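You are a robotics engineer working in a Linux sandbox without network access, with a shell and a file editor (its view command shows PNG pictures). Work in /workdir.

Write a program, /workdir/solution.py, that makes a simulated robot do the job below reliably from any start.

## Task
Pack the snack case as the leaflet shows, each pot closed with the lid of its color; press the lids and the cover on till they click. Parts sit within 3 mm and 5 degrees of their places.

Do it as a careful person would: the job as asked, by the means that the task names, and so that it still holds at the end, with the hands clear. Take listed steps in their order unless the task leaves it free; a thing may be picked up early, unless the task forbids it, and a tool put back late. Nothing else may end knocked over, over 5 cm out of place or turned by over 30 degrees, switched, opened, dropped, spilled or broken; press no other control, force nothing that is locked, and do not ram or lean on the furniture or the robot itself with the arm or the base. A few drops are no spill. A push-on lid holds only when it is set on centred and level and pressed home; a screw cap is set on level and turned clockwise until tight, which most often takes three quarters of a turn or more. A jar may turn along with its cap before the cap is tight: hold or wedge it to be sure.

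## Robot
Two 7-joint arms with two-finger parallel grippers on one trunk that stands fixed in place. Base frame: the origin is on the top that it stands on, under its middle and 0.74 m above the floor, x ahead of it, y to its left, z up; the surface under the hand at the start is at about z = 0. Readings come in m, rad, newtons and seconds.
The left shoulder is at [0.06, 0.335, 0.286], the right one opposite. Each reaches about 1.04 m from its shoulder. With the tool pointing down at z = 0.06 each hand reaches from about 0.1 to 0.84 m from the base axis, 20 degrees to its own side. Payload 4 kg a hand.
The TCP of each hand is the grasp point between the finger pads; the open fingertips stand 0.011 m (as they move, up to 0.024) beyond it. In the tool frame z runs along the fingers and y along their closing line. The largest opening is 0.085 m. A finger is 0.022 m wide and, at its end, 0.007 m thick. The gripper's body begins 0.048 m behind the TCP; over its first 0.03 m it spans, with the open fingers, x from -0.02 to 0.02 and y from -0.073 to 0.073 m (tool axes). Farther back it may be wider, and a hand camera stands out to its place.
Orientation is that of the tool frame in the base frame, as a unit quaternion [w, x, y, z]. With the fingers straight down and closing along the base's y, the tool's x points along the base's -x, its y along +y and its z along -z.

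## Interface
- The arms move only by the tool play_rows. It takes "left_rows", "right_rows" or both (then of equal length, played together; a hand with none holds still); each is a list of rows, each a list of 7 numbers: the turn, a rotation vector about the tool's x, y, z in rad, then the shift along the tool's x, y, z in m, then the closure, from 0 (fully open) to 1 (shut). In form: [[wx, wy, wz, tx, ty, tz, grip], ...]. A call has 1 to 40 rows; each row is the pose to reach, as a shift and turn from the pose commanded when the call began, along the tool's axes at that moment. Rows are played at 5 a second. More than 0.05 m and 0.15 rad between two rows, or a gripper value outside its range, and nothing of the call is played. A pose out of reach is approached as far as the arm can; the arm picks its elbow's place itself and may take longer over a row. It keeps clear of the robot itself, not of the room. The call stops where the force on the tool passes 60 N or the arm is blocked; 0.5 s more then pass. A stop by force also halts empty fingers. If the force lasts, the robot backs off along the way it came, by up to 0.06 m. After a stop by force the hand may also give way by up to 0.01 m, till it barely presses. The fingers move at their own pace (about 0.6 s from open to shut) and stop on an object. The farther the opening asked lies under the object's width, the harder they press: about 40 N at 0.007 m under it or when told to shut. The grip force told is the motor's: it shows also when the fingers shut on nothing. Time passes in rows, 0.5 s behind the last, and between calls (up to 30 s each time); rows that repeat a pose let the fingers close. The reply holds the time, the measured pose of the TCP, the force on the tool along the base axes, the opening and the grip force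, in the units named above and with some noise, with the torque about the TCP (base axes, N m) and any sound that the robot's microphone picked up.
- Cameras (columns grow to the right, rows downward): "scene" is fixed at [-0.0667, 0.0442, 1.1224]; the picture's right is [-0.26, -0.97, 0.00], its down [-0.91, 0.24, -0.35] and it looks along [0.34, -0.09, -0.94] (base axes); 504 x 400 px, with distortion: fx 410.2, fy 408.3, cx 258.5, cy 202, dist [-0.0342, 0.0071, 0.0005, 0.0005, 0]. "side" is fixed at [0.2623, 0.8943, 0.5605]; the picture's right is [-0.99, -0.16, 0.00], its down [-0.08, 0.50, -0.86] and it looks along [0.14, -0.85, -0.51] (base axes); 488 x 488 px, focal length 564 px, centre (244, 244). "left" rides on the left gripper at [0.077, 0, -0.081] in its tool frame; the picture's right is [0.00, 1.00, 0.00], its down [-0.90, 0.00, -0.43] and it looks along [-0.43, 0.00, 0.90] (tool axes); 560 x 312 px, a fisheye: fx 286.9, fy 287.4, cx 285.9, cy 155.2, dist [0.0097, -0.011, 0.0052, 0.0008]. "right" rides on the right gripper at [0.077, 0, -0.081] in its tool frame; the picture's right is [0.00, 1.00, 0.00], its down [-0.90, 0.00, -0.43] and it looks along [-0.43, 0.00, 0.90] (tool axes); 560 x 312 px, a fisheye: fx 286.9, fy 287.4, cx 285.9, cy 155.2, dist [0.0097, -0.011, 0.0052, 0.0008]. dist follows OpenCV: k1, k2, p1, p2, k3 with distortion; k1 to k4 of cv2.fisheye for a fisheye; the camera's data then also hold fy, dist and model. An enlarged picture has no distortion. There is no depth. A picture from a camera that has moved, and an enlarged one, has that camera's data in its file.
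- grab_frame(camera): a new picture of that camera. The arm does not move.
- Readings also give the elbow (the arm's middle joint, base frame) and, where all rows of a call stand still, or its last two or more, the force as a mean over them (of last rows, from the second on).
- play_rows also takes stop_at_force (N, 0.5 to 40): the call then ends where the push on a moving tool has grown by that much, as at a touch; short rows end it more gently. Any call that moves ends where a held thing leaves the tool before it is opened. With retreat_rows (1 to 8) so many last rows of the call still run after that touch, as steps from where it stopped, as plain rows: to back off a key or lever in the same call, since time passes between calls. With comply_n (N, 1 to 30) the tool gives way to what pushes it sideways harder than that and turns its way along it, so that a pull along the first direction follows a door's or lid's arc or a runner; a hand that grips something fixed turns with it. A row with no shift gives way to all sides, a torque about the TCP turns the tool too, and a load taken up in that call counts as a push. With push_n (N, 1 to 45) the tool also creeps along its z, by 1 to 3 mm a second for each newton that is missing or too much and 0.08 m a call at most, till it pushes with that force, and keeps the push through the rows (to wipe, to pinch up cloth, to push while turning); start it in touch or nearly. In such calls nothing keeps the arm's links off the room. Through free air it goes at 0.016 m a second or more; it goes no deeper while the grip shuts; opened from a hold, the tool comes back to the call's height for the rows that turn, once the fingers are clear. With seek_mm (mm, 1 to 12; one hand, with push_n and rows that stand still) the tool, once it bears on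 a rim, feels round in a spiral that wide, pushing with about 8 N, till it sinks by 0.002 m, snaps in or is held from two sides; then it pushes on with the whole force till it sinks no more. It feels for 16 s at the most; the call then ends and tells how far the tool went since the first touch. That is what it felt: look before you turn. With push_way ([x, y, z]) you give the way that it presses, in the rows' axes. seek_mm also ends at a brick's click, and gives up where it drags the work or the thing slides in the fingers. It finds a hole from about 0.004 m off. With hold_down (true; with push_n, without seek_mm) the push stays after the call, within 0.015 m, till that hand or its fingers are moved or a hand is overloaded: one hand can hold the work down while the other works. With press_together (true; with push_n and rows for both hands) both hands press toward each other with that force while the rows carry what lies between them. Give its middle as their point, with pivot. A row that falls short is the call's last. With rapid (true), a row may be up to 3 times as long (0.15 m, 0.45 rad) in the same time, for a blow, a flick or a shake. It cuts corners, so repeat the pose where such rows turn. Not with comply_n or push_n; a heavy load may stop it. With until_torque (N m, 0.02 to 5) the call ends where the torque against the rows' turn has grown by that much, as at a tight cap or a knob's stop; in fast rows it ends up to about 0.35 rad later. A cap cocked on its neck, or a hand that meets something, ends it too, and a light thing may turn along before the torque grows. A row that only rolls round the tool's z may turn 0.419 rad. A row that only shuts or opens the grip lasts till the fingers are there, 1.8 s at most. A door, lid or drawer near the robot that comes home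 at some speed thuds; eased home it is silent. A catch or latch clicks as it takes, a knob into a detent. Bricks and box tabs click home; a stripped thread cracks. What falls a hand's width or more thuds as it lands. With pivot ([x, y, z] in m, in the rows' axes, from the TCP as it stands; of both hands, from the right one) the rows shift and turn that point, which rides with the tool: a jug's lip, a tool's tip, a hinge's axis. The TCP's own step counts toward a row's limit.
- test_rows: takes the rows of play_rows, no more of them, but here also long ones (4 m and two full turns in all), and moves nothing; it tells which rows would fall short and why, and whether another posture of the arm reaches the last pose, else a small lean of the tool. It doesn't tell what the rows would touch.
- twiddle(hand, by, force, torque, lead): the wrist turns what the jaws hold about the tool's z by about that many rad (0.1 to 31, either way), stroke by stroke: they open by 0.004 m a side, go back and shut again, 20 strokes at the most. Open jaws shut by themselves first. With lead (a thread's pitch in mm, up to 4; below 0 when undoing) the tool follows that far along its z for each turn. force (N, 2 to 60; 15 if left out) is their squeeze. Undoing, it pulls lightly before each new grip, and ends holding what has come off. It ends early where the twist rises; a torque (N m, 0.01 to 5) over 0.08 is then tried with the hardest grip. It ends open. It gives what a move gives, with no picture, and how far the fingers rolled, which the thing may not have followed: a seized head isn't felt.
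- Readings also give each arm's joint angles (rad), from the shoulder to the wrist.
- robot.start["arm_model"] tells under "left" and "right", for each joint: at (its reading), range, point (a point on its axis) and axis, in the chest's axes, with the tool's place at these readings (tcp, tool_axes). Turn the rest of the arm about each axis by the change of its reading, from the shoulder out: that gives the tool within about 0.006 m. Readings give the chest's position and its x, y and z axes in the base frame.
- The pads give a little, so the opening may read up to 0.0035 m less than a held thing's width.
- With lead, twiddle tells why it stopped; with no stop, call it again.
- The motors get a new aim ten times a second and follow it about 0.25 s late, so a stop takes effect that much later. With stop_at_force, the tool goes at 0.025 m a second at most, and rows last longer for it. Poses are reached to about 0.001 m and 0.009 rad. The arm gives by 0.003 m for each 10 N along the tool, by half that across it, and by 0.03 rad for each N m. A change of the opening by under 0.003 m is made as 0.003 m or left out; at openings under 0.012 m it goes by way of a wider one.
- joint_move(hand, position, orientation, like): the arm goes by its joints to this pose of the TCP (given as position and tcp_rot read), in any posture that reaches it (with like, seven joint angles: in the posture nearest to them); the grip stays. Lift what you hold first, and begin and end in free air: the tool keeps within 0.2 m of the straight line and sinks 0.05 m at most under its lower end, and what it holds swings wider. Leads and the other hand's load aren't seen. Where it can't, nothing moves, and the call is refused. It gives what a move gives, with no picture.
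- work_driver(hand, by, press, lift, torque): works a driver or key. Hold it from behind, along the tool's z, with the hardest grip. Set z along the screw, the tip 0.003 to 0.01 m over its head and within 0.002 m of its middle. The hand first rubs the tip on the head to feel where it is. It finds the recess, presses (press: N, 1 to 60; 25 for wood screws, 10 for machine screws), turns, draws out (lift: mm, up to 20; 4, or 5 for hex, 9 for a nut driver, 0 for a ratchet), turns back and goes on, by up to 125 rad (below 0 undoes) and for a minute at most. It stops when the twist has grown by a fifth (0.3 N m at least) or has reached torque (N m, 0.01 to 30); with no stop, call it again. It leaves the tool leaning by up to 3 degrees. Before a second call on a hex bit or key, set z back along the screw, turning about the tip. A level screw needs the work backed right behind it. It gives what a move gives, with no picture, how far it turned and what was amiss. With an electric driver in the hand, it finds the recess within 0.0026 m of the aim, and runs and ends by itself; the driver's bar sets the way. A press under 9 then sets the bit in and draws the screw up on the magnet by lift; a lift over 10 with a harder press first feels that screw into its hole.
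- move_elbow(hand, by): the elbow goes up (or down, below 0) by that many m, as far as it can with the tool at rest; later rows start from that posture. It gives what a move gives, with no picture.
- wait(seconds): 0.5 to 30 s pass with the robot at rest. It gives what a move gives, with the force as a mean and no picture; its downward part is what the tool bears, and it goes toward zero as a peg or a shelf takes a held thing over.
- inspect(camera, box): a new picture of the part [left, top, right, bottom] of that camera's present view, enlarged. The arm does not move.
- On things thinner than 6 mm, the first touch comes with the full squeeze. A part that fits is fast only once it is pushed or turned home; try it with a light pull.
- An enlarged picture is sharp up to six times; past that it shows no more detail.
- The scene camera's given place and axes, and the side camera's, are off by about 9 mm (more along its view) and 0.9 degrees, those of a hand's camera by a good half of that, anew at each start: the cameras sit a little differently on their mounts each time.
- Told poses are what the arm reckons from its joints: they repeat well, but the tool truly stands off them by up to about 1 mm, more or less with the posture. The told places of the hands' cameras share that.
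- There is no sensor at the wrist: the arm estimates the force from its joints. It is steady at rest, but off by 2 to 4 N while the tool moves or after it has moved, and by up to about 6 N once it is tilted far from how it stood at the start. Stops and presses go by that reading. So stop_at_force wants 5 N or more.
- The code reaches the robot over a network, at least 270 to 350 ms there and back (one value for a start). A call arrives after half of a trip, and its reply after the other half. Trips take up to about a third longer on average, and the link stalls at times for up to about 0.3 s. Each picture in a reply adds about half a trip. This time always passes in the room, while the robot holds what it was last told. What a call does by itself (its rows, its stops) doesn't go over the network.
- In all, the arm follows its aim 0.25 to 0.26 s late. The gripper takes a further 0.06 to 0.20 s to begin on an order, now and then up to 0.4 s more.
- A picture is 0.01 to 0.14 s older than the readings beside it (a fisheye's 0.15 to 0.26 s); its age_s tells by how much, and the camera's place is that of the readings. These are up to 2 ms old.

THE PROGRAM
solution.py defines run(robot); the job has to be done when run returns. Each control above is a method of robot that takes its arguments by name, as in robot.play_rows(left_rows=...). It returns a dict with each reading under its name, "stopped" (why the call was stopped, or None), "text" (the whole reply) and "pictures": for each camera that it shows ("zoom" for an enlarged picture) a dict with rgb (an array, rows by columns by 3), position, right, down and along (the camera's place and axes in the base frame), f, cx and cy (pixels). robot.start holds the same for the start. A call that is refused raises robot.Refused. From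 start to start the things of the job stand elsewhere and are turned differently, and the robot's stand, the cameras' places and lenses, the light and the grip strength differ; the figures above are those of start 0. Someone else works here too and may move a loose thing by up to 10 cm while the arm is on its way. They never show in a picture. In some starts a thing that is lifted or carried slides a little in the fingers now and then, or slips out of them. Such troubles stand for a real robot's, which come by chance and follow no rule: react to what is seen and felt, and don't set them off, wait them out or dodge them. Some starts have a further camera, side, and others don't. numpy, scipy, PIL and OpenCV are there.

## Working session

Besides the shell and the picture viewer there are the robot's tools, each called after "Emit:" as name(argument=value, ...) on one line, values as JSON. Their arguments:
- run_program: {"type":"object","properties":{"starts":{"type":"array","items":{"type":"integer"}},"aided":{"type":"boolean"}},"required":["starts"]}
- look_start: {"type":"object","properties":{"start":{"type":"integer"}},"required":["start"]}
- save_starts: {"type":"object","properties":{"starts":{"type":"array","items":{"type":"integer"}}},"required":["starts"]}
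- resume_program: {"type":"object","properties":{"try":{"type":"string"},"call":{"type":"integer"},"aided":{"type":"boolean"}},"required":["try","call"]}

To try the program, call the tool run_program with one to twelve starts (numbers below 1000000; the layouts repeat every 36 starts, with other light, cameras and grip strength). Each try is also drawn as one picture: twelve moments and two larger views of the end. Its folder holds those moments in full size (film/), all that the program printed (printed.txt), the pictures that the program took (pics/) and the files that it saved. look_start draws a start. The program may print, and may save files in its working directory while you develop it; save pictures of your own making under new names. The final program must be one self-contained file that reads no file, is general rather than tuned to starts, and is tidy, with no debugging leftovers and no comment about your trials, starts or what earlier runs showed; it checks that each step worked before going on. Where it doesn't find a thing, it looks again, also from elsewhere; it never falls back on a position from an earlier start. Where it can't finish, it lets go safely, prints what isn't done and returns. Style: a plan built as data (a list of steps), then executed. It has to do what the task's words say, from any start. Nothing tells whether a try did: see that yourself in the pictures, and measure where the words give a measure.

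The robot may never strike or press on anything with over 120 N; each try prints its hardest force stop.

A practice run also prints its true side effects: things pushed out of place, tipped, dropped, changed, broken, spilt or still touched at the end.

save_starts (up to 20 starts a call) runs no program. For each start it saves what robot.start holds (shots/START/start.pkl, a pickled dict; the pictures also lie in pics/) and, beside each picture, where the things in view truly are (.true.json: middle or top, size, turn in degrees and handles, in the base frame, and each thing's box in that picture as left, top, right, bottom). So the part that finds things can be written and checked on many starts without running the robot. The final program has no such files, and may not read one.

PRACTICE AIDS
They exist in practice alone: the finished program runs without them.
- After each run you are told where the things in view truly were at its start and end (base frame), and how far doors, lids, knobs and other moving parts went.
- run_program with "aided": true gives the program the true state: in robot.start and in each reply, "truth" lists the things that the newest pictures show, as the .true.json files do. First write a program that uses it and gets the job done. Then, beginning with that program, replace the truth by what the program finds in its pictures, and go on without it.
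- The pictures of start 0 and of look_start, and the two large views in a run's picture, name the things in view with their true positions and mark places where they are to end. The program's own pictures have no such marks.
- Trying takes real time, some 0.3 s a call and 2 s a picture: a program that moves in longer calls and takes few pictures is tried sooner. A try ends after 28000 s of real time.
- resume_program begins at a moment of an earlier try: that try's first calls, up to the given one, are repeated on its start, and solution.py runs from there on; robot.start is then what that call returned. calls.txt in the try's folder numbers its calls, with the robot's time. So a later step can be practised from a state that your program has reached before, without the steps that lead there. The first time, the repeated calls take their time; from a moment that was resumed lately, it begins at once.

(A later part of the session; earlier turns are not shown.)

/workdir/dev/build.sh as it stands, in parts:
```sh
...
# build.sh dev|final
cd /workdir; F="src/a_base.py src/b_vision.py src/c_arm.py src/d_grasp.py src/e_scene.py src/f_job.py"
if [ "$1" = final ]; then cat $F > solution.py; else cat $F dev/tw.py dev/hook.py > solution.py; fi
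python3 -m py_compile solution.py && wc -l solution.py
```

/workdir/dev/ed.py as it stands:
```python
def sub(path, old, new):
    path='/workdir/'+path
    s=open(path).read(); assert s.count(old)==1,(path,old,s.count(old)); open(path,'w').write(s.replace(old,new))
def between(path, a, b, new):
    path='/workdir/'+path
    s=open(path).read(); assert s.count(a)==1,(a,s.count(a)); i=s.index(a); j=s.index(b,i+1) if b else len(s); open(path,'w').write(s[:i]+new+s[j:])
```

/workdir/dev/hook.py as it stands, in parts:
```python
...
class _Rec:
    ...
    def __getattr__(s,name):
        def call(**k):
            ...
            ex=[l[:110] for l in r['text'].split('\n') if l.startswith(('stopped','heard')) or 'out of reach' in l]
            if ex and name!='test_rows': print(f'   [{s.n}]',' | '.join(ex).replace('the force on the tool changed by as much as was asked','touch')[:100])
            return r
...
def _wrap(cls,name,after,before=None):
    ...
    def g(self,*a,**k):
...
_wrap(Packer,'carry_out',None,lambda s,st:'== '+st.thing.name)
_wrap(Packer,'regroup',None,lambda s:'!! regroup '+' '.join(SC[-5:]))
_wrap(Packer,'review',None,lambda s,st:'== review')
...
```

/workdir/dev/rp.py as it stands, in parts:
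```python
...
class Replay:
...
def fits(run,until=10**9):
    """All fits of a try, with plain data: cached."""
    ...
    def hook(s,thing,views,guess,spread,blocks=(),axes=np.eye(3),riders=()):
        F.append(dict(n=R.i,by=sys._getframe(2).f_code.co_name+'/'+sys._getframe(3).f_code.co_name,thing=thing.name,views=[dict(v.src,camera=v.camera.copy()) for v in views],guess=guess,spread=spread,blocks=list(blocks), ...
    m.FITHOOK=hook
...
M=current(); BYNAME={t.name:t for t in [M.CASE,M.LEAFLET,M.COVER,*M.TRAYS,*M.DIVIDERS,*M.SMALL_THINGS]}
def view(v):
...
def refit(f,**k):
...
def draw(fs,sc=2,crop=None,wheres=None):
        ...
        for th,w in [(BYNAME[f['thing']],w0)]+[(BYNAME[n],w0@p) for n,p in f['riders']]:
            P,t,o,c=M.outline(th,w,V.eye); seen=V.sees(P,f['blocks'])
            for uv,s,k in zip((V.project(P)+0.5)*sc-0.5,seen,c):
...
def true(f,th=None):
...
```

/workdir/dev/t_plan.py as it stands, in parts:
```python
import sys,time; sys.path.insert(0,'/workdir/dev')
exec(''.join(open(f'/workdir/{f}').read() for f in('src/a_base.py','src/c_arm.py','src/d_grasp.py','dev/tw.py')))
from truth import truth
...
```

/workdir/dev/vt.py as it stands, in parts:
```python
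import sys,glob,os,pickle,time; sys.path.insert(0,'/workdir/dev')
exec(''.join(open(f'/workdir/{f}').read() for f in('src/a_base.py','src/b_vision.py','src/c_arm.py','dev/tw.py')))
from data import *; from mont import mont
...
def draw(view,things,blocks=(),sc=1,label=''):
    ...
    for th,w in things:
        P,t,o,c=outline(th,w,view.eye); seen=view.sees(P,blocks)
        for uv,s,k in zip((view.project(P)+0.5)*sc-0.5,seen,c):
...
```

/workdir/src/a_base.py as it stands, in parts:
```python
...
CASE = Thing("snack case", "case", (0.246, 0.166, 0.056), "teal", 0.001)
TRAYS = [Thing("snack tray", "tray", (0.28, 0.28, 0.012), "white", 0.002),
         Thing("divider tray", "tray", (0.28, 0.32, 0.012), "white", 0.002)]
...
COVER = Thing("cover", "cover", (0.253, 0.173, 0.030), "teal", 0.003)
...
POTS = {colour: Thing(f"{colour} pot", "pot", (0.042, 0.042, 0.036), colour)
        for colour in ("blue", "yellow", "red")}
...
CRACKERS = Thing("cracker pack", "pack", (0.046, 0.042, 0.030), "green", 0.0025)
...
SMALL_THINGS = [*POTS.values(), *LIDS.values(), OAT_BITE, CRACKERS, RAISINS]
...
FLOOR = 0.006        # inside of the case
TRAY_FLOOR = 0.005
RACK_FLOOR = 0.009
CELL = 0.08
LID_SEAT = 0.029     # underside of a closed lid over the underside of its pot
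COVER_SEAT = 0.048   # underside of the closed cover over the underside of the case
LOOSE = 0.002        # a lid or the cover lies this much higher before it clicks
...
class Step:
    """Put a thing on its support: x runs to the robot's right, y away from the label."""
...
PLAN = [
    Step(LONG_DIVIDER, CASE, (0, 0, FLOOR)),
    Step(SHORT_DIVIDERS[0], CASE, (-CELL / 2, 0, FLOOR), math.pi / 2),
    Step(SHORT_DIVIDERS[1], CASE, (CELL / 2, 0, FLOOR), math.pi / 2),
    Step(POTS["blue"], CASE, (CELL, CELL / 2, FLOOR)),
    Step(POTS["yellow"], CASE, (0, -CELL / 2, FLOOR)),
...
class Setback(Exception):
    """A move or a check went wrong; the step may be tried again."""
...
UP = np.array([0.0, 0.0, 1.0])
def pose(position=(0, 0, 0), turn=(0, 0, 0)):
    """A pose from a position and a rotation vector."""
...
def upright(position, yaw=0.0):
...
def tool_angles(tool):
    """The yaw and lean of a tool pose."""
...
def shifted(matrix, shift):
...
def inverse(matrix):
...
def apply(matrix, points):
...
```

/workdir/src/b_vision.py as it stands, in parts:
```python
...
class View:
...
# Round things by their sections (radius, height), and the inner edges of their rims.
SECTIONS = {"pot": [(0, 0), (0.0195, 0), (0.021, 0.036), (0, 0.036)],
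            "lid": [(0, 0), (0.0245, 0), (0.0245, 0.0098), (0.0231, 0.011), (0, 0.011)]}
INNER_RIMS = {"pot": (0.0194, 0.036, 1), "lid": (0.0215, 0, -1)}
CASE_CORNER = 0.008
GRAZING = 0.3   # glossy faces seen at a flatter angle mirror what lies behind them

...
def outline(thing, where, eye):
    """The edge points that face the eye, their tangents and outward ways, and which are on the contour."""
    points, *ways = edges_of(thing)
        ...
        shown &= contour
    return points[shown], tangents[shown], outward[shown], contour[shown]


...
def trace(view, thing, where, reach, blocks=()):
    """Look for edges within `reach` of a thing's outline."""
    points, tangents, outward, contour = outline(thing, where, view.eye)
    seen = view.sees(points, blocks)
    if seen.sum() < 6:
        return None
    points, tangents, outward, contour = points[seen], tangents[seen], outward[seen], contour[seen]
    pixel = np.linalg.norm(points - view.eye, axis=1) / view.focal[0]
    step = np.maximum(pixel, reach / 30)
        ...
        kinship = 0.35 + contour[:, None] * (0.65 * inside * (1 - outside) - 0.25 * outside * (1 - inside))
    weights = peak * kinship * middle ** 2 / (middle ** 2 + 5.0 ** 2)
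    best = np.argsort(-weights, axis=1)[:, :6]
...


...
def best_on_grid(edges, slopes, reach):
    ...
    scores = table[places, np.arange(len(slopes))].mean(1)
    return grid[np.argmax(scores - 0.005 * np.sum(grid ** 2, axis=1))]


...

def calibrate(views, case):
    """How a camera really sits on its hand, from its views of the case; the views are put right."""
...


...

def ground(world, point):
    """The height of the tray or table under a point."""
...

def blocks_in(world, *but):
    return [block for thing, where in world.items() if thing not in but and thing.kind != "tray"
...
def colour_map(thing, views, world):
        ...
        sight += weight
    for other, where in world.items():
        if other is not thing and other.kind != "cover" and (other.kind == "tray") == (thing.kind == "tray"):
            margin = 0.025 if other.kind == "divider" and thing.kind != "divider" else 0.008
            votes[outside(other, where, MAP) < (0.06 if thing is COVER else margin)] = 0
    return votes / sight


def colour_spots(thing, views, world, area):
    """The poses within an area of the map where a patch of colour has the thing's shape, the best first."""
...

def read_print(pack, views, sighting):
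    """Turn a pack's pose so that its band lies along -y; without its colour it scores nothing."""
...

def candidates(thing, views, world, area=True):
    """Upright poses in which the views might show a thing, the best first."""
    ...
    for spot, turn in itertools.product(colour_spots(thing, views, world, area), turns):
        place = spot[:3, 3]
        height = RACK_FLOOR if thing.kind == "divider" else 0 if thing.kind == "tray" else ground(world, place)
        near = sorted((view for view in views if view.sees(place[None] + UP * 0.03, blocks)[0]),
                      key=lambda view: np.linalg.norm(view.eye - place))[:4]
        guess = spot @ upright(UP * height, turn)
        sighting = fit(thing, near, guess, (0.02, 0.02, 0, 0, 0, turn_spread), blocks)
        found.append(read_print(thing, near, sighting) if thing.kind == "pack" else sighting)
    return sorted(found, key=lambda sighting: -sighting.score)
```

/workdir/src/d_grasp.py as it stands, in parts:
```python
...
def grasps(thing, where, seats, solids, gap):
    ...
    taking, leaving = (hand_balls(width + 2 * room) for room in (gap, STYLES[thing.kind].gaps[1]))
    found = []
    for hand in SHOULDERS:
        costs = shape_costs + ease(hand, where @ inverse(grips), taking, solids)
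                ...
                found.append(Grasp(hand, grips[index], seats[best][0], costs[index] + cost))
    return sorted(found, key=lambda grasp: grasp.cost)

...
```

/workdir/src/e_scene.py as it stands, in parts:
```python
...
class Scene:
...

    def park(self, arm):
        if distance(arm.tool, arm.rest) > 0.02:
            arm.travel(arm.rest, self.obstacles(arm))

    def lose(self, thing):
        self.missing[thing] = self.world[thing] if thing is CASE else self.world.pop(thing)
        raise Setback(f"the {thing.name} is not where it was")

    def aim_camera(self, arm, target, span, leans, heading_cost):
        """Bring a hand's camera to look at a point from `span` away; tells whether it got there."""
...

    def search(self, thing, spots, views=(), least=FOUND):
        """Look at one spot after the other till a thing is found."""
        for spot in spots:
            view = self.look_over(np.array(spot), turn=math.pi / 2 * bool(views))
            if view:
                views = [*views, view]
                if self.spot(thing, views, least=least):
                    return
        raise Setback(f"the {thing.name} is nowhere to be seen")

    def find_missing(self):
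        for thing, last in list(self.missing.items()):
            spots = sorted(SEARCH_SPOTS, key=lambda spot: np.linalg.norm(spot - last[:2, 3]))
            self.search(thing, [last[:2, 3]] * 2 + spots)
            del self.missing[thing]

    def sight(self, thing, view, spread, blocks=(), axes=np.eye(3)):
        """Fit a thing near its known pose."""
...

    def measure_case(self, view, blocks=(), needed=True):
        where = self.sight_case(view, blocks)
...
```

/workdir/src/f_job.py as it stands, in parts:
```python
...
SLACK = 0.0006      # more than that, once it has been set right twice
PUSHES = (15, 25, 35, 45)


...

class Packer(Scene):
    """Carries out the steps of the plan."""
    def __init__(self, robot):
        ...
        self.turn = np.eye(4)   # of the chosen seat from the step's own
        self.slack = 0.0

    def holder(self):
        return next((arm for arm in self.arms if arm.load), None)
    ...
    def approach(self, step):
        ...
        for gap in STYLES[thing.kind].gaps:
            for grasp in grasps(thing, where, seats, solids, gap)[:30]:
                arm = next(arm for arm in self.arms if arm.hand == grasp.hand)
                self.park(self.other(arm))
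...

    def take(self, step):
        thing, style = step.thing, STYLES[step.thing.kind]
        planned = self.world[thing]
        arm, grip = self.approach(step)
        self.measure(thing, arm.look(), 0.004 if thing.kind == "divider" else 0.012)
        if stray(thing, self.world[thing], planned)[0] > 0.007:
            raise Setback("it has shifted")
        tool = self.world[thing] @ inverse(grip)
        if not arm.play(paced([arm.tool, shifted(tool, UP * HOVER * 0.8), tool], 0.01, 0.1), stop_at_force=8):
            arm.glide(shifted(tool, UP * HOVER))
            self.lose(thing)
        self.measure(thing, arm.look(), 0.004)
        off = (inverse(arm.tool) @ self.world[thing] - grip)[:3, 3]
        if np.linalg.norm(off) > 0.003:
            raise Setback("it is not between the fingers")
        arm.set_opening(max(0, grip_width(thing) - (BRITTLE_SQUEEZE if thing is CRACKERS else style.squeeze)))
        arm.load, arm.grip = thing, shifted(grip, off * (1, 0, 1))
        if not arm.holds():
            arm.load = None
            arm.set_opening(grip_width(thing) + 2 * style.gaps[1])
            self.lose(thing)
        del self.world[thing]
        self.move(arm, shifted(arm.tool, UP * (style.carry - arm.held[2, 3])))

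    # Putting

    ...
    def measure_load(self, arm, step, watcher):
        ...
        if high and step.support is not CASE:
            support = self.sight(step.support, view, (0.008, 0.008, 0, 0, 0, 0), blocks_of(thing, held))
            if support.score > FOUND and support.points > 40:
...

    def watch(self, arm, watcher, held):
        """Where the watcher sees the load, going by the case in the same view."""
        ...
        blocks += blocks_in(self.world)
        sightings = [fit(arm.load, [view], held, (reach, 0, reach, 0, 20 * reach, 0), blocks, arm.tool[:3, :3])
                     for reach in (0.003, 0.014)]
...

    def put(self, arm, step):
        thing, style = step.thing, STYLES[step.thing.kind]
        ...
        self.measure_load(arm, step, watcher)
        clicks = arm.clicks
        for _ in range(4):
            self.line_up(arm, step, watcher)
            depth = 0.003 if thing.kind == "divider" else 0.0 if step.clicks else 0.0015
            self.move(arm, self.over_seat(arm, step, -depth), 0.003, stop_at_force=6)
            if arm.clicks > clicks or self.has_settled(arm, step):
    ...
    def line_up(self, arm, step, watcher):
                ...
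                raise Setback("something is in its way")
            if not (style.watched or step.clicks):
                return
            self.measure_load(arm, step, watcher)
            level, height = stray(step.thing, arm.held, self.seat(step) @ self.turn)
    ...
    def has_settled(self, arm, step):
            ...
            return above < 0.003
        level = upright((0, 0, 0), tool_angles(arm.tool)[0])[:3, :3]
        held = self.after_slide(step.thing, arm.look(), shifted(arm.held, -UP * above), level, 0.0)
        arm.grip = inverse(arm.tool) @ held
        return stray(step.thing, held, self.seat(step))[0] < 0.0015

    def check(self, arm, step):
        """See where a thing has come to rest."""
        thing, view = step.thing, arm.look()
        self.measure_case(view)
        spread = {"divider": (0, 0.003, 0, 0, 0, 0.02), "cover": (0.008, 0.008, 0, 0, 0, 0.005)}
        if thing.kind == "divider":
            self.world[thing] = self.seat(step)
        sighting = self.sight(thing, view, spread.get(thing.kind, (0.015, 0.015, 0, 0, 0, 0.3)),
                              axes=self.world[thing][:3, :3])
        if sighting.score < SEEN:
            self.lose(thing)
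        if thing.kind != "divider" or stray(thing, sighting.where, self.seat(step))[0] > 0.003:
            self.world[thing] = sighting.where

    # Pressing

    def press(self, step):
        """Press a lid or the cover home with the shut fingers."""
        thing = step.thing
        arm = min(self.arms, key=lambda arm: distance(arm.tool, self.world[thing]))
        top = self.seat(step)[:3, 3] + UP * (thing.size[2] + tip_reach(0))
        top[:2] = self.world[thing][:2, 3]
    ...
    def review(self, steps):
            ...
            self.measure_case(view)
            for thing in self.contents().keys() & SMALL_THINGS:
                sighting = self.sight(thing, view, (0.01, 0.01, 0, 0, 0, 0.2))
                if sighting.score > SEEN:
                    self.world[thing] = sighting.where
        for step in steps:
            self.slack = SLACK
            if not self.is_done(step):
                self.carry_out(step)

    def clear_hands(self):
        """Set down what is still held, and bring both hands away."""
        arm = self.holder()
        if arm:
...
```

View /workdir/dev/view/m.png

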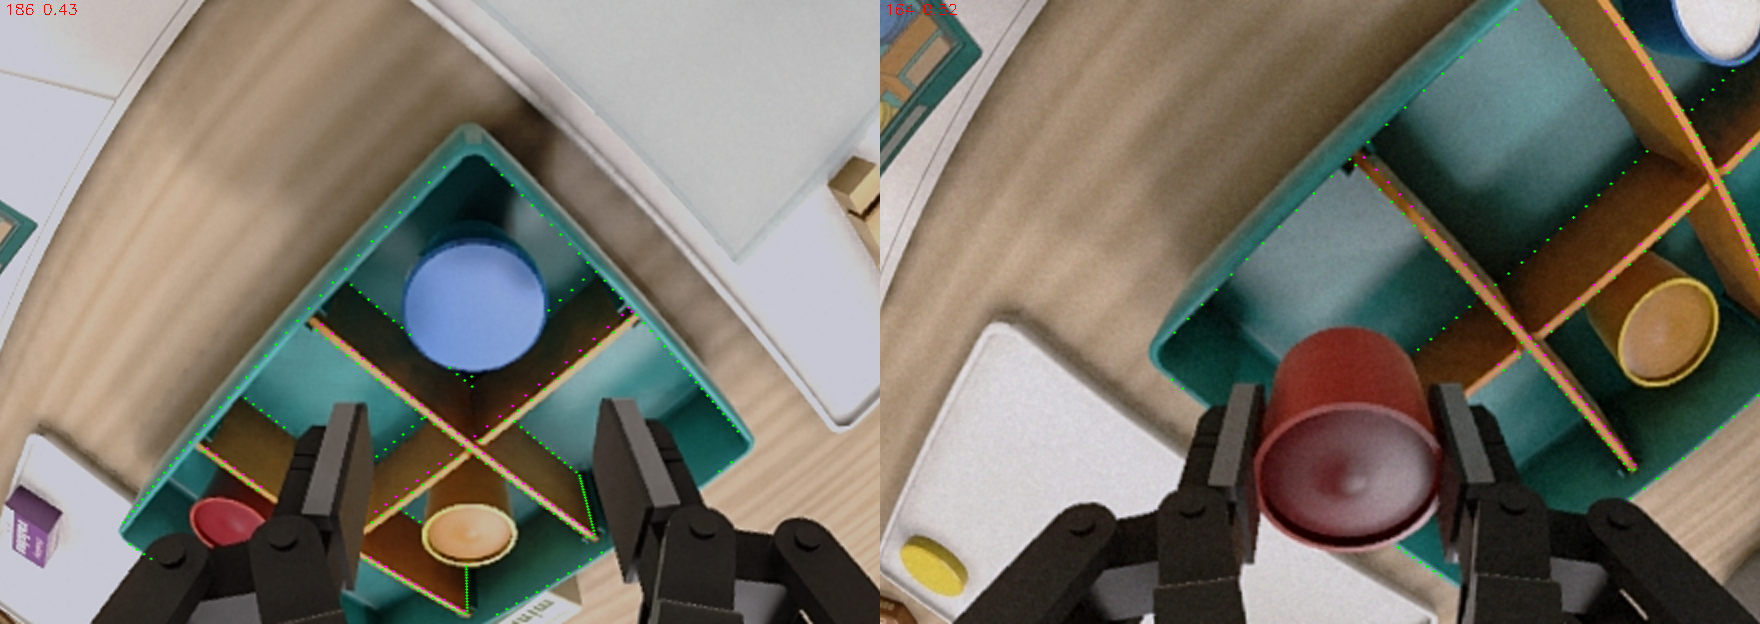

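```bash
cd /workdir/dev && export OMP_NUM_THREADS=1 && cat > s5.py <<'E'
from rp import *
for run in sys.argv[1:]:
    F=fits(run)
    for i,f in enumerate(F):
        if f['by'].startswith('<genexpr>') and f['spread'][2]==0 and f['spread'][0]==0.002 and BYNAME[f['thing']].kind!='lid':
            later=[g for g in F[i+2:i+6] if 'check' in g['by'] or g['thing']=='snack case']
            ck=[g for g in later if g['thing']==f['thing']]
            if not ck: continue
            ax=f['axes']; c=[g for g in later if g['thing']=='snack case'][0]; ck=ck[0]
            air=[g for g in F[:i] if g['thing']==f['thing'] and g['spread'][2]==0.002][-1]
            print(run[9:],f['n'],f['thing'][:8].ljust(8),'air',(1000*(air['where']-air['guess'])[:3,3]@ax),'rest',(1000*(f['where']-f['guess'])[:3,3]@ax)[:2],round(f['score'],2),'case moved',(1000*(c['where']-c['guess'])[:3,3]@ax)[:2],'check-held',(1000*(ck['where']-ck['guess'])[:3,3]@ax)[:2])
E
python3 s5.py 020_start3 020_start4 020_start6
```

```text
3 132 blue pot air [-0.3 -0.   0.4] rest [0. 0.] 0.35 case moved [ 0.2 -0.5] check-held [-0.6 -0.1]
3 150 yellow p air [ 1.2  0.1 -1.9] rest [0.4 0.1] 0.38 case moved [0.2 0.1] check-held [-0.2 -0.5]
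3 166 red pot  air [ 0.9  0.2 -1.6] rest [0.4 0. ] 0.4 case moved [-0.3 -0.2] check-held [-0.9  0.1]
4 140 blue pot air [ 1.3  0.2 -1.9] rest [-0.2  0.1] 0.29 case moved [-0.3 -0.6] check-held [0.1 0.2]
4 156 yellow p air [ 2.   0.3 -2.2] rest [0.5 0.2] 0.26 case moved [ 0.1 -0.3] check-held [ 0.6 -0.1]
4 172 red pot  air [ 1.8  0.4 -2.3] rest [0.3 0.3] 0.24 case moved [0.4 0. ] check-held [0.3 0.2]
4 297 oat bite air [-0.1 -0.4 -1.7] rest [-1.  -0.1] 0.32 case moved [ 0.5 -0. ] check-held [-1.6  0.5]
4 313 cracker  air [ 0.4 -0.6 -0.5] rest [ 1.1 -0.4] 0.26 case moved [0.6 0.1] check-held [0.8 0.3]
4 329 raisin b air [ 0.5  0.5 -0.7] rest [0.1 0.3] 0.37 case moved [-0.2  0.2] check-held [ 0.6 -0.1]
6 133 blue pot air [ 0.5 -0.2 -1.2] rest [ 0.4 -0.1] 0.36 case moved [ 0.3 -0.3] check-held [0.7 0.3]
6 151 yellow p air [ 0.9  0.1 -1.9] rest [-0.1  0. ] 0.28 case moved [ 0.2 -0.2] check-held [0.9 0.5]
6 167 red pot  air [ 1.9  0.2 -2.6] rest [-1.4 -0. ] 0.28 case moved [ 0.9 -0. ] check-held [-1.7  0.2]
```

```bash
cd /workdir/dev && export OMP_NUM_THREADS=1 && cat > /tmp/e.py <<'E'
from ed import *
f='src/b_vision.py'
sub(f,'''    """The edge points that face the eye, their tangents and outward ways, and which are on the contour."""''',
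'''    """The edge points that face the eye, their tangents and outward ways, which of them are on
    the contour, and on which side a top face lies (1 outward, -1 inward, 0 on neither)."""''')
sub(f,"    return points[shown], tangents[shown], outward[shown], contour[shown]\n",
'''    top = np.maximum(one[:, 2], other[:, 2]) > 0.9
    top_side = -top * np.sign(np.sum(outward * np.where(one[:, 2:] > other[:, 2:], other, one), axis=1))
    return [table[shown] for table in (points, tangents, outward, contour, top_side)]
''')
sub(f,'''    points, tangents, outward, contour = outline(thing, where, view.eye)
    seen = view.sees(points, blocks)
''','''    tables = outline(thing, where, view.eye)
    seen = view.sees(tables[0], blocks)
''')
sub(f,"    points, tangents, outward, contour = points[seen], tangents[seen], outward[seen], contour[seen]\n","    points, tangents, outward, contour, top_side = (table[seen] for table in tables)\n")
sub(f,"    weights = peak * kinship *",'''    if thing.kind in ("case", "divider"):   # their narrow tops catch the light
        lighter = np.tanh((lab[:, 4:-2, 0] - lab[:, 2:-4, 0]) / 3) * top_side[:, None]
        kinship = kinship + POL * lighter * (inside * outside if MODE else 1-inside*(1-outside))
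    weights = peak * kinship *''')
sub(f,"GRAZING = 0.3 ","POL,MODE=0.25,1\nGRAZING = 0.3 ")
sub('dev/rp.py',"P,t,o,c=M.outline(th,w,V.eye)","P,t,o,c,_=M.outline(th,w,V.eye)")
sub('dev/vt.py',"P,t,o,c=outline(","P,t,o,c,_=outline(")
E
PYTHONPATH=. python3 /tmp/e.py; cat > s6.py <<'E'
from rp import *
from multiprocessing import Pool
def nominal(f): return [(s.thing,M.upright(s.seat,s.turn)) for s in M.PLAN[:len(f['riders'])]]
def one(run):
    out=[]; seen=set()
    for f in fits(run):
        if f['thing']!='snack case' or f['n'] in seen or len(f['views'])>1 or true(f) is None or f['spread'][0]>0.005 or (f['views'][0]['camera'][2,3]<0.15) or (run[:3]=='019' and ('watch' in f['by'] or f['n']>480)): continue
        seen.add(f['n']); V=[view(f['views'][0])]; T=true(f); row=[]
        for M.POL,M.MODE in P:
            S=[M.fit(M.CASE,V,T@M.pose((x,y,0)),(0.001,0.001,f['spread'][2],0,0,0.008),f['blocks'],riders=nominal(f)) for x,y in[(0,0),(.003,0),(-.003,0),(0,.003),(0,-.003)]]
            alt=[s.score for s in S[1:] if M.distance(s.where,S[0].where)>0.0017]
            row.append((S[0].score,S[0].score-max(alt,default=0),*(1000*(S[0].where-T)[:2,3])))
        out.append((run[1:3]+run[9:]+':'+str(f['n']),'watch' if 'watch' in f['by'] else len(f['riders']),row))
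    return out
P=[(0,1),(0.25,1),(0.25,0),(0.35,1)]
if __name__=='__main__':
    R=sum(Pool(2).map(one,['019_start1','020_start4','020_start6','020_start3','019_start4']),[])
    for k in(0,1,2,3,'watch'):
        A=np.array([r[2] for r in R if r[1]==k]); print(k,len(A))
        for j,p in enumerate(P): print('  ',p,'score',np.quantile(A[:,j,0],[0,.5]).round(2).tolist(),'margin',np.quantile(A[:,j,1],[0,.05,.2,.5]).round(2).tolist(),'sd',A[:,j,2:].std(0).round(2).tolist())
    print([(r[0],round(r[2][1][1],2)) for r in R if r[2][1][1]<0.05])
E
python3 s6.py
```

```text
multiprocessing.pool.RemoteTraceback: 
"""
Traceback (most recent call last):
  File "/workdir/dev/s6.py", line 10, in one
    S=[M.fit(M.CASE,V,T@M.pose((x,y,0)),(0.001,0.001,f['spread'][2],0,0,0.008),f['blocks'],riders=nominal(f)) for x,y in[(0,0),(.003,0),(-.003,0),(0,.003),(0,-.003)]]
       ~~~~~^^^^^^^^^^^^^^^^^^^^^^^^^^^^^^^^^^^^^^^^^^^^^^^^^^^^^^^^^^^^^^^^^^^^^^^^^^^^^^^^^^^^^^^^^^^^^^^^^
  File "<string>", line 456, in fit
  File "<string>", line 416, in joined
  File "<string>", line 456, in <genexpr>
  File "<string>", line 385, in trace
  File "<string>", line 354, in outline
TypeError: The numpy boolean negative, the `-` operator, is not supported, use the `~` operator or the logical_not function instead.
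"""

The above exception was the direct cause of the following exception:

Traceback (most recent call last):
  File "/workdir/dev/s6.py", line 17, in <module>
    R=sum(Pool(2).map(one,['019_start1','020_start4','020_start6','020_start3','019_start4']),[])
          ~~~~~~~~~~~^^^^^^^^^^^^^^^^^^^^^^^^^^^^^^^^^^^^^^^^^^^^^^^^^^^^^^^^^^^^^^^^^^^^^^^^
TypeError: The numpy boolean negative, the `-` operator, is not supported, use the `~` operator or the logical_not function instead.
```

```bash
cd /workdir/dev && export OMP_NUM_THREADS=1 && sed -i 's/top_side = -top \* np.sign(np.sum/top_side = top * np.sign(-np.sum/' ../src/b_vision.py && python3 s6.py 2>&1 | tail -30
```

```text
0 42
   (0, 1) score [0.44, 0.9] margin [-0.01, -0.01, -0.0, 0.0] sd [0.5, 0.15]
   (0.25, 1) score [0.36, 0.9] margin [-0.01, -0.01, -0.0, 0.0] sd [0.39, 0.15]
   (0.25, 0) score [0.36, 0.9] margin [-0.01, -0.01, -0.0, 0.0] sd [0.39, 0.15]
   (0.35, 1) score [0.37, 0.9] margin [-0.01, -0.01, -0.0, 0.0] sd [0.4, 0.15]
1 33
   (0, 1) score [0.61, 0.68] margin [-0.02, -0.02, -0.01, 0.07] sd [0.39, 0.78]
   (0.25, 1) score [0.63, 0.71] margin [-0.02, -0.0, 0.05, 0.14] sd [0.39, 0.66]
   (0.25, 0) score [0.62, 0.71] margin [-0.02, -0.01, 0.04, 0.13] sd [0.39, 0.66]
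   (0.35, 1) score [0.61, 0.72] margin [-0.02, -0.0, 0.06, 0.46] sd [0.39, 0.65]
2 32
   (0, 1) score [0.37, 0.47] margin [0.03, 0.04, 0.09, 0.16] sd [0.51, 0.59]
   (0.25, 1) score [0.41, 0.5] margin [0.06, 0.1, 0.12, 0.23] sd [0.51, 0.59]
   (0.25, 0) score [0.42, 0.52] margin [0.09, 0.11, 0.16, 0.37] sd [0.51, 0.59]
   (0.35, 1) score [0.43, 0.51] margin [0.07, 0.11, 0.12, 0.22] sd [0.51, 0.59]
3 105
   (0, 1) score [0.34, 0.49] margin [-0.03, 0.04, 0.08, 0.13] sd [0.62, 0.43]
   (0.25, 1) score [0.39, 0.54] margin [0.01, 0.06, 0.11, 0.17] sd [0.61, 0.41]
   (0.25, 0) score [0.41, 0.55] margin [0.03, 0.07, 0.13, 0.18] sd [0.61, 0.41]
   (0.35, 1) score [0.4, 0.56] margin [0.02, 0.07, 0.13, 0.18] sd [0.6, 0.41]
watch 0
Traceback (most recent call last):
  File "/workdir/dev/s6.py", line 20, in <module>
    for j,p in enumerate(P): print('  ',p,'score',np.quantile(A[:,j,0],[0,.5]).round(2).tolist(),'margin',np.quantile(A[:,j,1],[0,.05,.2,.5]).round(2).tolist(),'sd',A[:,j,2:].std(0).round(2).tolist())
                                                              ~^^^^^^^
IndexError: too many indices for array: array is 1-dimensional, but 3 were indexed
```

```bash
cd /workdir/dev && export OMP_NUM_THREADS=1 && ./show.sh 019_start4 '== second' 16 && cat > /tmp/e.py <<'E'
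from ed import *
f='src/b_vision.py'
sub(f,"POL,MODE=0.25,1\n","")
sub(f,"kinship = kinship + POL * lighter * (inside * outside if MODE else 1-inside*(1-outside))","kinship = np.maximum(kinship + 0.25 * lighter * (1 - inside * (1 - outside)), 0.05)")
sub(f,"scores - 0.005 * np.sum","scores - 0.015 * np.sum")
sub(f,'"pot": [(0, 0), (0.0195, 0), (0.021, 0.036), (0, 0.036)]','"pot": [(0, 0), (0.019, 0), (0.0211, 0.036), (0, 0.036)]')
sub(f,'(0.0245, 0.0098), (0.0231, 0.011)','(0.0246, 0.0101), (0.0232, 0.011)')
between(f,"def ground(world, point):","def blocks_in(",'''def resting_heights(thing, world, point):
    """The heights at which a thing may stand at a point."""
    if thing.kind in ("case", "tray"):
        return [0.0]
    if thing.kind == "divider":
        return [RACK_FLOOR]
    if outside(CASE, world[CASE], [point])[0] < 0:
        return [FLOOR, FLOOR + LID_SEAT + 2 * LOOSE, COVER_SEAT + LOOSE]
    return [TRAY_FLOOR * any(outside(tray, world[tray], [point])[0] < 0 for tray in TRAYS if tray in world)]


''')
between(f,"    for other, where in world.items():\n        if other is not thing and other.kind != \"cover\"","    return votes / sight",'''    for other, where in world.items():
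        if thing is COVER and other is CASE:
            votes[outside(other, where, MAP) < 0.06] = 0
        elif other.kind == "divider" and thing.colour == "brown":
            votes[outside(other, where, MAP) < (0.025 if where[2, 3] > FLOOR + 0.001 else 0.004)] = 0
        elif other.kind not in ("case", "cover", "pot") and (other.kind == "tray") == (thing.kind == "tray"):
            votes[outside(other, where, MAP) < 0.008] = 0
''')
between(f,"        place = spot[:3, 3]\n        height =","    return sorted(found",'''        place = spot[:3, 3]
        near = sorted((view for view in views if view.sees(place[None] + UP * 0.05, blocks)[0]),
                      key=lambda view: np.linalg.norm(view.eye - place))[:4]
        for height in resting_heights(thing, world, place):
            sighting = fit(thing, near, spot @ upright(UP * height, turn), (0.02, 0.02, 0, 0, 0, turn_spread), blocks)
            found.append(read_print(thing, near, sighting) if thing.kind == "pack" else sighting)
''')

f='src/a_base.py'
sub(f,"CELL = 0.08\n","CELL = 0.08         # from one short divider to the other\nCOLUMN, ROW = 0.0804, 0.0404    # from the middle of the case to the middles of the cells\n")
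import re
s=open('/workdir/'+f).read()
a=s.index('    Step(POTS["blue"], CASE'); s=s[:a]+s[a:].replace('CELL / 2','ROW').replace('CELL','COLUMN'); open('/workdir/'+f,'w').write(s)

f='src/d_grasp.py'
sub(f,"    found = []\n    for hand in SHOULDERS:","    taking = np.vstack([taking, hand_balls(width + 0.001)])\n    found = []\n    for hand in SHOULDERS:")

f='src/e_scene.py'
between(f,"    def park(self, arm):","    def lose(",'''    def park(self, arm):
        """Bring an arm out of the way; the other one goes first if it bars the way."""
        if distance(arm.tool, arm.rest) > 0.02:
            other = self.other(arm)
            if not other.load and not arm.route(arm.rest, self.obstacles(arm)):
                other.travel(other.rest, self.obstacles(other))
            arm.travel(arm.rest, self.obstacles(arm))

''')
between(f,"    def search(self","    def sight(self",'''    def search(self, thing, spots, views=(), least=FOUND):
        """Look at one spot after the other till two views or more show a thing."""
        for spot in spots:
            view = self.look_over(np.array(spot), turn=math.pi / 2 * bool(views))
            if view:
                views = [*views, view]
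                if len(views) > 1 and self.spot(thing, views, least=least):
                    return
        raise Setback(f"the {thing.name} is nowhere to be seen")

    def find_missing(self):
        for thing, last in list(self.missing.items()):
            spots = sorted(SEARCH_SPOTS, key=lambda spot: np.linalg.norm(spot - last[:2, 3]))
            self.search(thing, [last[:2, 3]] * 3 + spots)
            del self.missing[thing]

''')
between(f,"    def sight(self","    def measure_case",'''    def sight(self, thing, view, reach, blocks=(), turning=1.0):
        """Fit a thing near its known pose."""
        where, turn = self.world[thing], 0 if is_round(thing) else turning * min(0.3, 2 * reach / thing.size[0])
        return refit(thing, view, where, (reach, reach, 0, 0, 0, turn), [*blocks_in(self.world, thing), *blocks])

    def measure(self, thing, view, reach):
        """Renew the pose of a thing that has to be in view."""
        sighting = self.sight(thing, view, reach, turning=0.2 if thing is COVER and reach < 0.01 else 1.0)
        if sighting.score < SEEN:
            self.lose(thing)
        self.world[thing] = sighting.where

    def sight_case(self, view, blocks=(), height_spread=0.0):
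        """Where a view shows the case, going also by the dividers in it; or None."""
        riders = [(thing, place) for thing, place in self.contents().items() if thing.kind == "divider"]
        sighting = refit(CASE, view, self.world[CASE], (0.012, 0.012, height_spread, 0, 0, 0.06),
                         [*blocks_in(self.world), *blocks], riders=riders)
        return sighting.where if sighting.score > FOUND and sighting.points > 50 else None

''')
sub('src/b_vision.py',"def calibrate(views, case):",'''def refit(thing, view, guess, spread, blocks, axes=np.eye(3), riders=()):
    """Fit a thing close to where it is expected, unless a pose farther off suits clearly better."""
    near = fit(thing, [view], guess, np.array(spread) * min(1, 0.0025 / max(spread[:3])), blocks, axes, riders)
    far = fit(thing, [view], guess, spread, blocks, axes, riders)
    if thing.kind == "pack" and band_contrast(thing, [view], far.where) < band_contrast(thing, [view], near.where) / 2:
        return near
    return far if far.score > near.score + 0.04 else near


def calibrate(views, case):''')
between('src/b_vision.py',"def read_print(","def candidates(",'''def band_contrast(pack, views, where):
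    """How clearly a pack's top shows its print with the band along -y; below 0 the other way round."""
    strips = np.stack(np.meshgrid(np.linspace(-0.4, 0.4, 9), (-0.42, -0.33, 0.33, 0.42), [1.0]), -1)[:, :, 0]
    points = apply(where, strips * pack.size)
    shares = [likeness(view.colours(points), pack.colour).reshape(2, -1).mean(1)
              for view in views if view.sees(points).mean() > 0.7]
    band, head = np.mean(shares or [(0, 0)], axis=0)
    return band - head if pack is CRACKERS else head - band


def read_print(pack, views, sighting):
    """Turn a pack's pose so that its band lies along -y; without its print it scores nothing."""
    contrast = band_contrast(pack, views, sighting.where)
    return Sighting(sighting.where @ upright((0, 0, 0), math.pi * (contrast < 0)),
                    sighting.score * ramp(abs(contrast), 0.1, 0.2), sighting.points)


''')

f='src/f_job.py'
sub(f,"        self.slack = 0.0\n","        self.slack = 0.0\n        self.failed = []        # tool poses at which a grasp has missed\n")
sub(f,'''            for grasp in grasps(thing, where, seats, solids, gap)[:30]:
''','''            untried = (grasp for grasp in grasps(thing, where, seats, solids, gap)
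                       if not any(same_pose(where @ inverse(grasp.grip), tool, 0.005, 0.3) for tool in self.failed))
            for grasp in itertools.islice(untried, 30):
''')
between(f,"    def take(self","    # Putting",'''    def take(self, step):
        thing, style = step.thing, STYLES[step.thing.kind]
        planned = self.world[thing]
        arm, grip = self.approach(step)
        self.measure(thing, arm.look(), 0.004 if thing.kind == "divider" else 0.012)
        if stray(thing, self.world[thing], planned)[0] > 0.007:
            raise Setback("it has shifted")
        tool = self.world[thing] @ inverse(grip)
        opening = arm.opening
        if arm.play(paced([arm.tool, shifted(tool, UP * HOVER * 0.8), tool], 0.01, 0.1), stop_at_force=8):
            self.measure(thing, arm.look(), 0.004)
            off = (inverse(arm.tool) @ self.world[thing] - grip)[:3, 3]
            if np.linalg.norm(off) < 0.003:
                arm.set_opening(max(0, grip_width(thing) - (BRITTLE_SQUEEZE if thing is CRACKERS else style.squeeze)))
                arm.load, arm.grip = thing, shifted(grip, off * (1, 0, 1))
        if not (arm.load and arm.holds()):
            self.failed.append(tool)
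            arm.load = None
            arm.set_opening(opening)
            arm.glide(shifted(tool, UP * HOVER))
            self.lose(thing)
        del self.world[thing]
        self.move(arm, shifted(arm.tool, UP * (style.carry - arm.held[2, 3])))

''')
between(f,"            support = self.sight(step.support","    def watch(self",'''            support = self.sight(step.support, view, 0.008, blocks_of(thing, held))
            if support.score > FOUND and support.points > 40:
                self.world[step.support] = support.where
        blocks, axes = blocks_in(self.world), arm.tool[:3, :3]
        if watcher:
            own = fit(thing, [view], held, (0, 0.001, 0, 0, 0, 0.006), blocks, axes)
            held = self.watch(arm, watcher, own.where if own.score > SEEN else held)
        else:
            own = refit(thing, view, held, (0.014, 0.002, 0.009, 0, 0.25, 0), blocks, axes)
            held = own.where if own.score > SEEN and has_slid(thing, view, held, own.where) else held
        arm.grip = inverse(arm.tool) @ held

''')
sub(f,"class Packer(Scene):",'''def has_slid(thing, view, before, now):
    """Whether a held thing has surely moved; along its ray a camera judges less well."""
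    middle = middle_of(thing, before)
    slide, ray = middle_of(thing, now) - middle, unit(middle - view.eye)
    return (np.linalg.norm(np.cross(slide, ray)) > 0.0012 or abs(slide @ ray) > 0.0045
            or tilt_of(inverse(before) @ now) > 0.07)


class Packer(Scene):''')
between(f,"        sightings = [fit(arm.load","    def put(self",'''        sighting = refit(arm.load, view, held, (0.014, 0, 0.014, 0, 0.28, 0), blocks, arm.tool[:3, :3])
        if sighting.score < SEEN:
            raise Setback("it does not show in the fingers")
        return sighting.where

''')
sub(f,'''            if not (style.watched or step.clicks):
                return
''','''            arm.settle(goal)
            if not (style.watched or step.clicks):
                return
''')
between(f,"        level = upright((0, 0, 0), tool_angles","    # Pressing",'''        level = upright((0, 0, 0), tool_angles(arm.tool)[0])[:3, :3]
        sighting = refit(step.thing, arm.look(), shifted(arm.held, -UP * above), (0.014, 0.002, 0, 0, 0, 0),
                         blocks_in(self.world), level)
        if sighting.score < 0.8 * SEEN and sighting.points > 30:
            return False
        arm.grip = inverse(arm.tool) @ sighting.where
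        if stray(step.thing, arm.held, self.seat(step))[0] > 0.0025:
            return False
        if not step.clicks:
            arm.settle(self.over_seat(arm, step, 0.0003))
        return True

    def check(self, arm, step):
        """See where a thing has come to rest."""
        thing, view = step.thing, arm.look()
        self.measure_case(view)
        if thing.kind == "divider":
            sighting = fit(thing, [view], self.seat(step), (0, 0.004, 0, 0, 0, 0.02), blocks_in(self.world, thing),
                           self.seat(step)[:3, :3])
            if sighting.score < SEEN or stray(thing, sighting.where, self.seat(step))[0] > 0.003:
                self.lose(thing)
            self.world[thing] = self.seat(step)
        else:
            self.measure(thing, view, 0.008 if thing is COVER else 0.015)

''')
sub(f,'''        clicks = arm.clicks
        for force in PUSHES:
            arm.play([arm.aim] * 5, push_n=force, push_way=(-UP @ arm.tool[:3, :3]).tolist())
''','''        clicks = arm.clicks
        way = unit(SAG * unit((SHOULDERS[arm.hand] - top) * (1, 1, 0)) - UP)
        for force in PUSHES:
            arm.play([arm.aim] * 5, push_n=force, push_way=(way @ arm.tool[:3, :3]).tolist())
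''')
sub(f,"PUSHES = (15, 25, 35, 45)\n","PUSHES = (15, 25, 35, 45, 45)\nSAG = 0.15          # an arm that presses down gives outward by this share of what it gives upward\n")
between(f,"            for thing in self.contents().keys()","    def clear_hands",'''            for thing in self.contents().keys() & SMALL_THINGS:
                sighting = self.sight(thing, view, 0.006)
                if sighting.score < SEEN and sighting.points > 40:
                    self.missing[thing] = self.world.pop(thing)
                elif stray(thing, sighting.where, self.world[thing])[0] > 0.002:
                    self.world[thing] = sighting.where
        for step in steps:
            self.slack = SLACK
            if not self.is_done(step):
                self.carry_out(step)

''')
sub('dev/rp.py',"by=sys._getframe(2).f_code.co_name+'/'+sys._getframe(3).f_code.co_name","by='/'.join(sys._getframe(j).f_code.co_name for j in range(2,7))")
sub('dev/hook.py',"_wrap(Packer,'regroup'","_wrap(Packer,'press',lambda s,r,st:'')\n_wrap(Packer,'regroup'")
sub('dev/hook.py',"            if ex and name!='test_rows'","            if 'push_n' in k: h='left' if 'left_rows' in k else 'right'; ex.append(f\"push {k['push_n']} {r[h+'_wrist_force']} {np.round(1000*np.array(r[h+'_position']),1)}\")\n            if ex and name!='test_rows'")
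E
PYTHONPATH=. python3 /tmp/e.py && ./build.sh dev; python3 t_plan.py > /tmp/plan.txt & python3 v3.py | cut -c1-200; wait; grep -c . /tmp/plan.txt; grep NONE /tmp/plan.txt; sed -n 4p /tmp/plan.txt
```

```text
[121] 219s == second short divider
  [125] approach left [1.54 0.35] [-28.   0.  45.] 
  [126] measure e(0.2,0.2,0,0.1) di59/62
  [128] measure e(0.4,0.2,0,0.2) di53/44
   [130] stopped in row 5 (left hand): the held thing left the tool; the commanded pose is now the measured o
second short divider: it has slipped out
[130] 236s !! regroup di53/44
  [132] aim_camera True left [ 0.23 -0.38  0.22] [1.56 0.35] 
  [135] approach left [1.54 0.17] [-24.   0.  44.] 
  [136] measure !!e(1.1,16.0,0,0.1) di47/62
  [138] measure !!e(0.8,16.0,0,0) di56/44
  [144] aim_camera True right [ 0.41 -0.29  0.26] [ 1.83 -0.4 ] 
  [146] ML  stray 15.1 90.5 e(-0.3,-0.9,1.3,0) ca36/402 di63/28 ca42/265 di40/113 di60/115
  [149] ML  stray 1.1 55.6 e(-0.8,-0.2,0.3,-0.2) ca34/320 di63/30 ca38/238 di57/112 di57/112
  [152] ML  stray 0.6 56.7 e(0.1,-1.1,0.5,-0.2) ca35/323 di63/28 ca38/238 di57/112 di57/112
   [153] touch
  [155] ML R stray 1.5 2.1 e(1.1,-1.1,-1.8,-0.8) ca38/217 di57/30 ca37/203 di22/99 di22/93
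1647 solution.py
case leaf long s1 s2 trayR trayL cover potB Y R lidB Y R oat crack rais
31 | 79/10 2 | 43/ 0 8 | 52/27 1 | 56/15 1 | 56/ 0 1 | 54/ 0 2 | 47/14 0 | 51/13 1 | 35/18 2 | 36/17 1 | 38/11 0 | 35/15 1 | 39/16 0 | 42/11 1 | 51/24 1 | 38/26 1 | 37/20 1 23s
310 | 86/ 9 2 | 38/ 0 8 | 48/25 2 | 56/ 6 2 | 56/ 0 2 | 47/ 0 2 | 41/ 6 1 | 45/15 2 | 28/14 3 | 32/12 3 | 36/19 0 | 36/13 1 | 37/14 2 | 39/14 2 | 28/16 2 | 38/15 3 | 52/17 2 21s
311 | 64/ 9 1 | 38/ 0 8 | 45/23 5 | 57/14 1 | 49/14 1 | 48/ 0 1 | 45/ 7 1 | 64/29 1 | 32/11 3 | 38/11 0 | 35/15 2 | 41/10 2 | 33/12 2 | 35/16 0 | 46/22 2 | 33/11 0 | 47/17 3 25s
33 | 77/10 1 | 46/ 0 11 | 48/21 1 | 49/13 1 | 47/13 1 | 54/ 0 1 | 47/ 7 1 | 49/17 1 | 31/15 1 | 32/10 1 | 40/18 1 | 37/11 1 | 41/13 1 | 34/12 1 | 41/19 1 | 42/12 1 | 39/20 1 27s
34 | 81/ 9 1 | 40/ 0 6 | 53/26 1 | 56/18 1 | 50/18 1 | 55/ 0 1 | 52/ 4 4 | 57/24 0 | 39/16 1 | 32/15 1 | 39/10 2 | 44/21 2 | 38/12 2 | 41/ 7 2 | 46/27 3 | 34/16 2 | 49/18 1 33s
35 | 86/10 2 | 38/ 0 6 | 50/22 1 | 47/12 1 | 48/ 0 1 | 54/ 0 0 | 50/ 8 2 | 57/28 0 | 25/10 4 | 42/14 3 | 35/14 2 | 40/10 2 | 41/26 2 | 37/18 1 | 34/23 1 | 38/31 3 | 41/28 1 32s
36 | 85/10 0 | 41/ 0 3 | 45/29 2 | 45/ 9 2 | 45/ 9 2 | 54/ 0 2 | 57/ 7 1 | 55/32 2 | 31/11 0 | 35/17 2 | 40/12 1 | 38/11 2 | 44/22 1 | 40/15 2 | 49/16 1 | 38/25 2 | 51/18 0 31s
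37 | 91/ 8 1 | 46/ 0 10 | 45/29 1 | 54/ 8 0 | 57/ 0 1 | 47/ 0 1 | 59/ 7 1 | 46/18 1 | 32/13 2 | 36/12 1 | 44/20 0 | 42/ 9 0 | 39/19 1 | 45/10 1 | 47/17 1 | 39/31 1 | 46/18 1 32s
38 | 85/ 8 1 | 34/ 0 4 | 46/20 1 | 44/15 3 | 44/15 1 | 47/ 0 1 | 51/ 5 5 | 56/ 0 0 | 27/14 3 | 35/11 1 | 36/13 1 | 38/ 8 1 | 37/11 1 | 35/10 2 | 41/19 1 | 34/15 1 | 40/20 1 23s
39 | 90/ 8 1 | 40/ 0 4 | 40/24 1 | 45/ 0 1 | 44/ 7 1 | 40/ 0 2 | 56/ 5 5 | 56/20 1 | 41/17 1 | 31/18 1 | 33/14 1 | 35/15 2 | 38/14 2 | 31/13 2 | 40/17 1 | 35/21 2 | 47/12 1 27s
612 | 71/10 1 | 41/ 0 6 | 57/27 1 | 57/17 0 | 55/17 1 | 50/ 0 1 | 54/16 2 | 48/25 1 | 32/13 2 | 33/14 1 | 40/16 1 | 34/ 8 0 | 40/12 2 | 34/12 1 | 41/28 2 | 35/13 1 | 41/22 1 33s
613 | 81/10 1 | 41/ 0 9 | 43/22 1 | 48/16 1 | 42/16 1 | 45/ 0 2 | 50/ 6 1 | 56/15 1 | 33/15 1 | 33/14 1 | 39/11 0 | 36/11 0 | 36/20 1 | 40/ 9 1 | 44/23 2 | 35/21 1 | 41/21 0 30s
36
 2 l+0.2/20@ 4 l    /18@20 l    /18@20 l    /15 l    /12 r    /15   NONE    l    / 2 r    / 2 l    /13 l    /16 l    /13 r    /14 14s
25 r+0.2/20@ 4 l+0.2/20@24 l+0.2/20@24 l    /15 r    /12 r    /15 l    / 2 l    / 2 l+0.2/ 3 r    /13   NONE    l    /13 r    /14 8s
 3 l+0.2/20@ 4 l    /18@20 l    /18@20 l+0.2/14 r    /12 r    /15 r    / 2 r+0.5/ 4 l+0.2/ 3 l    /13 r+0.2/18 l    /13 r    /14 16s
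```

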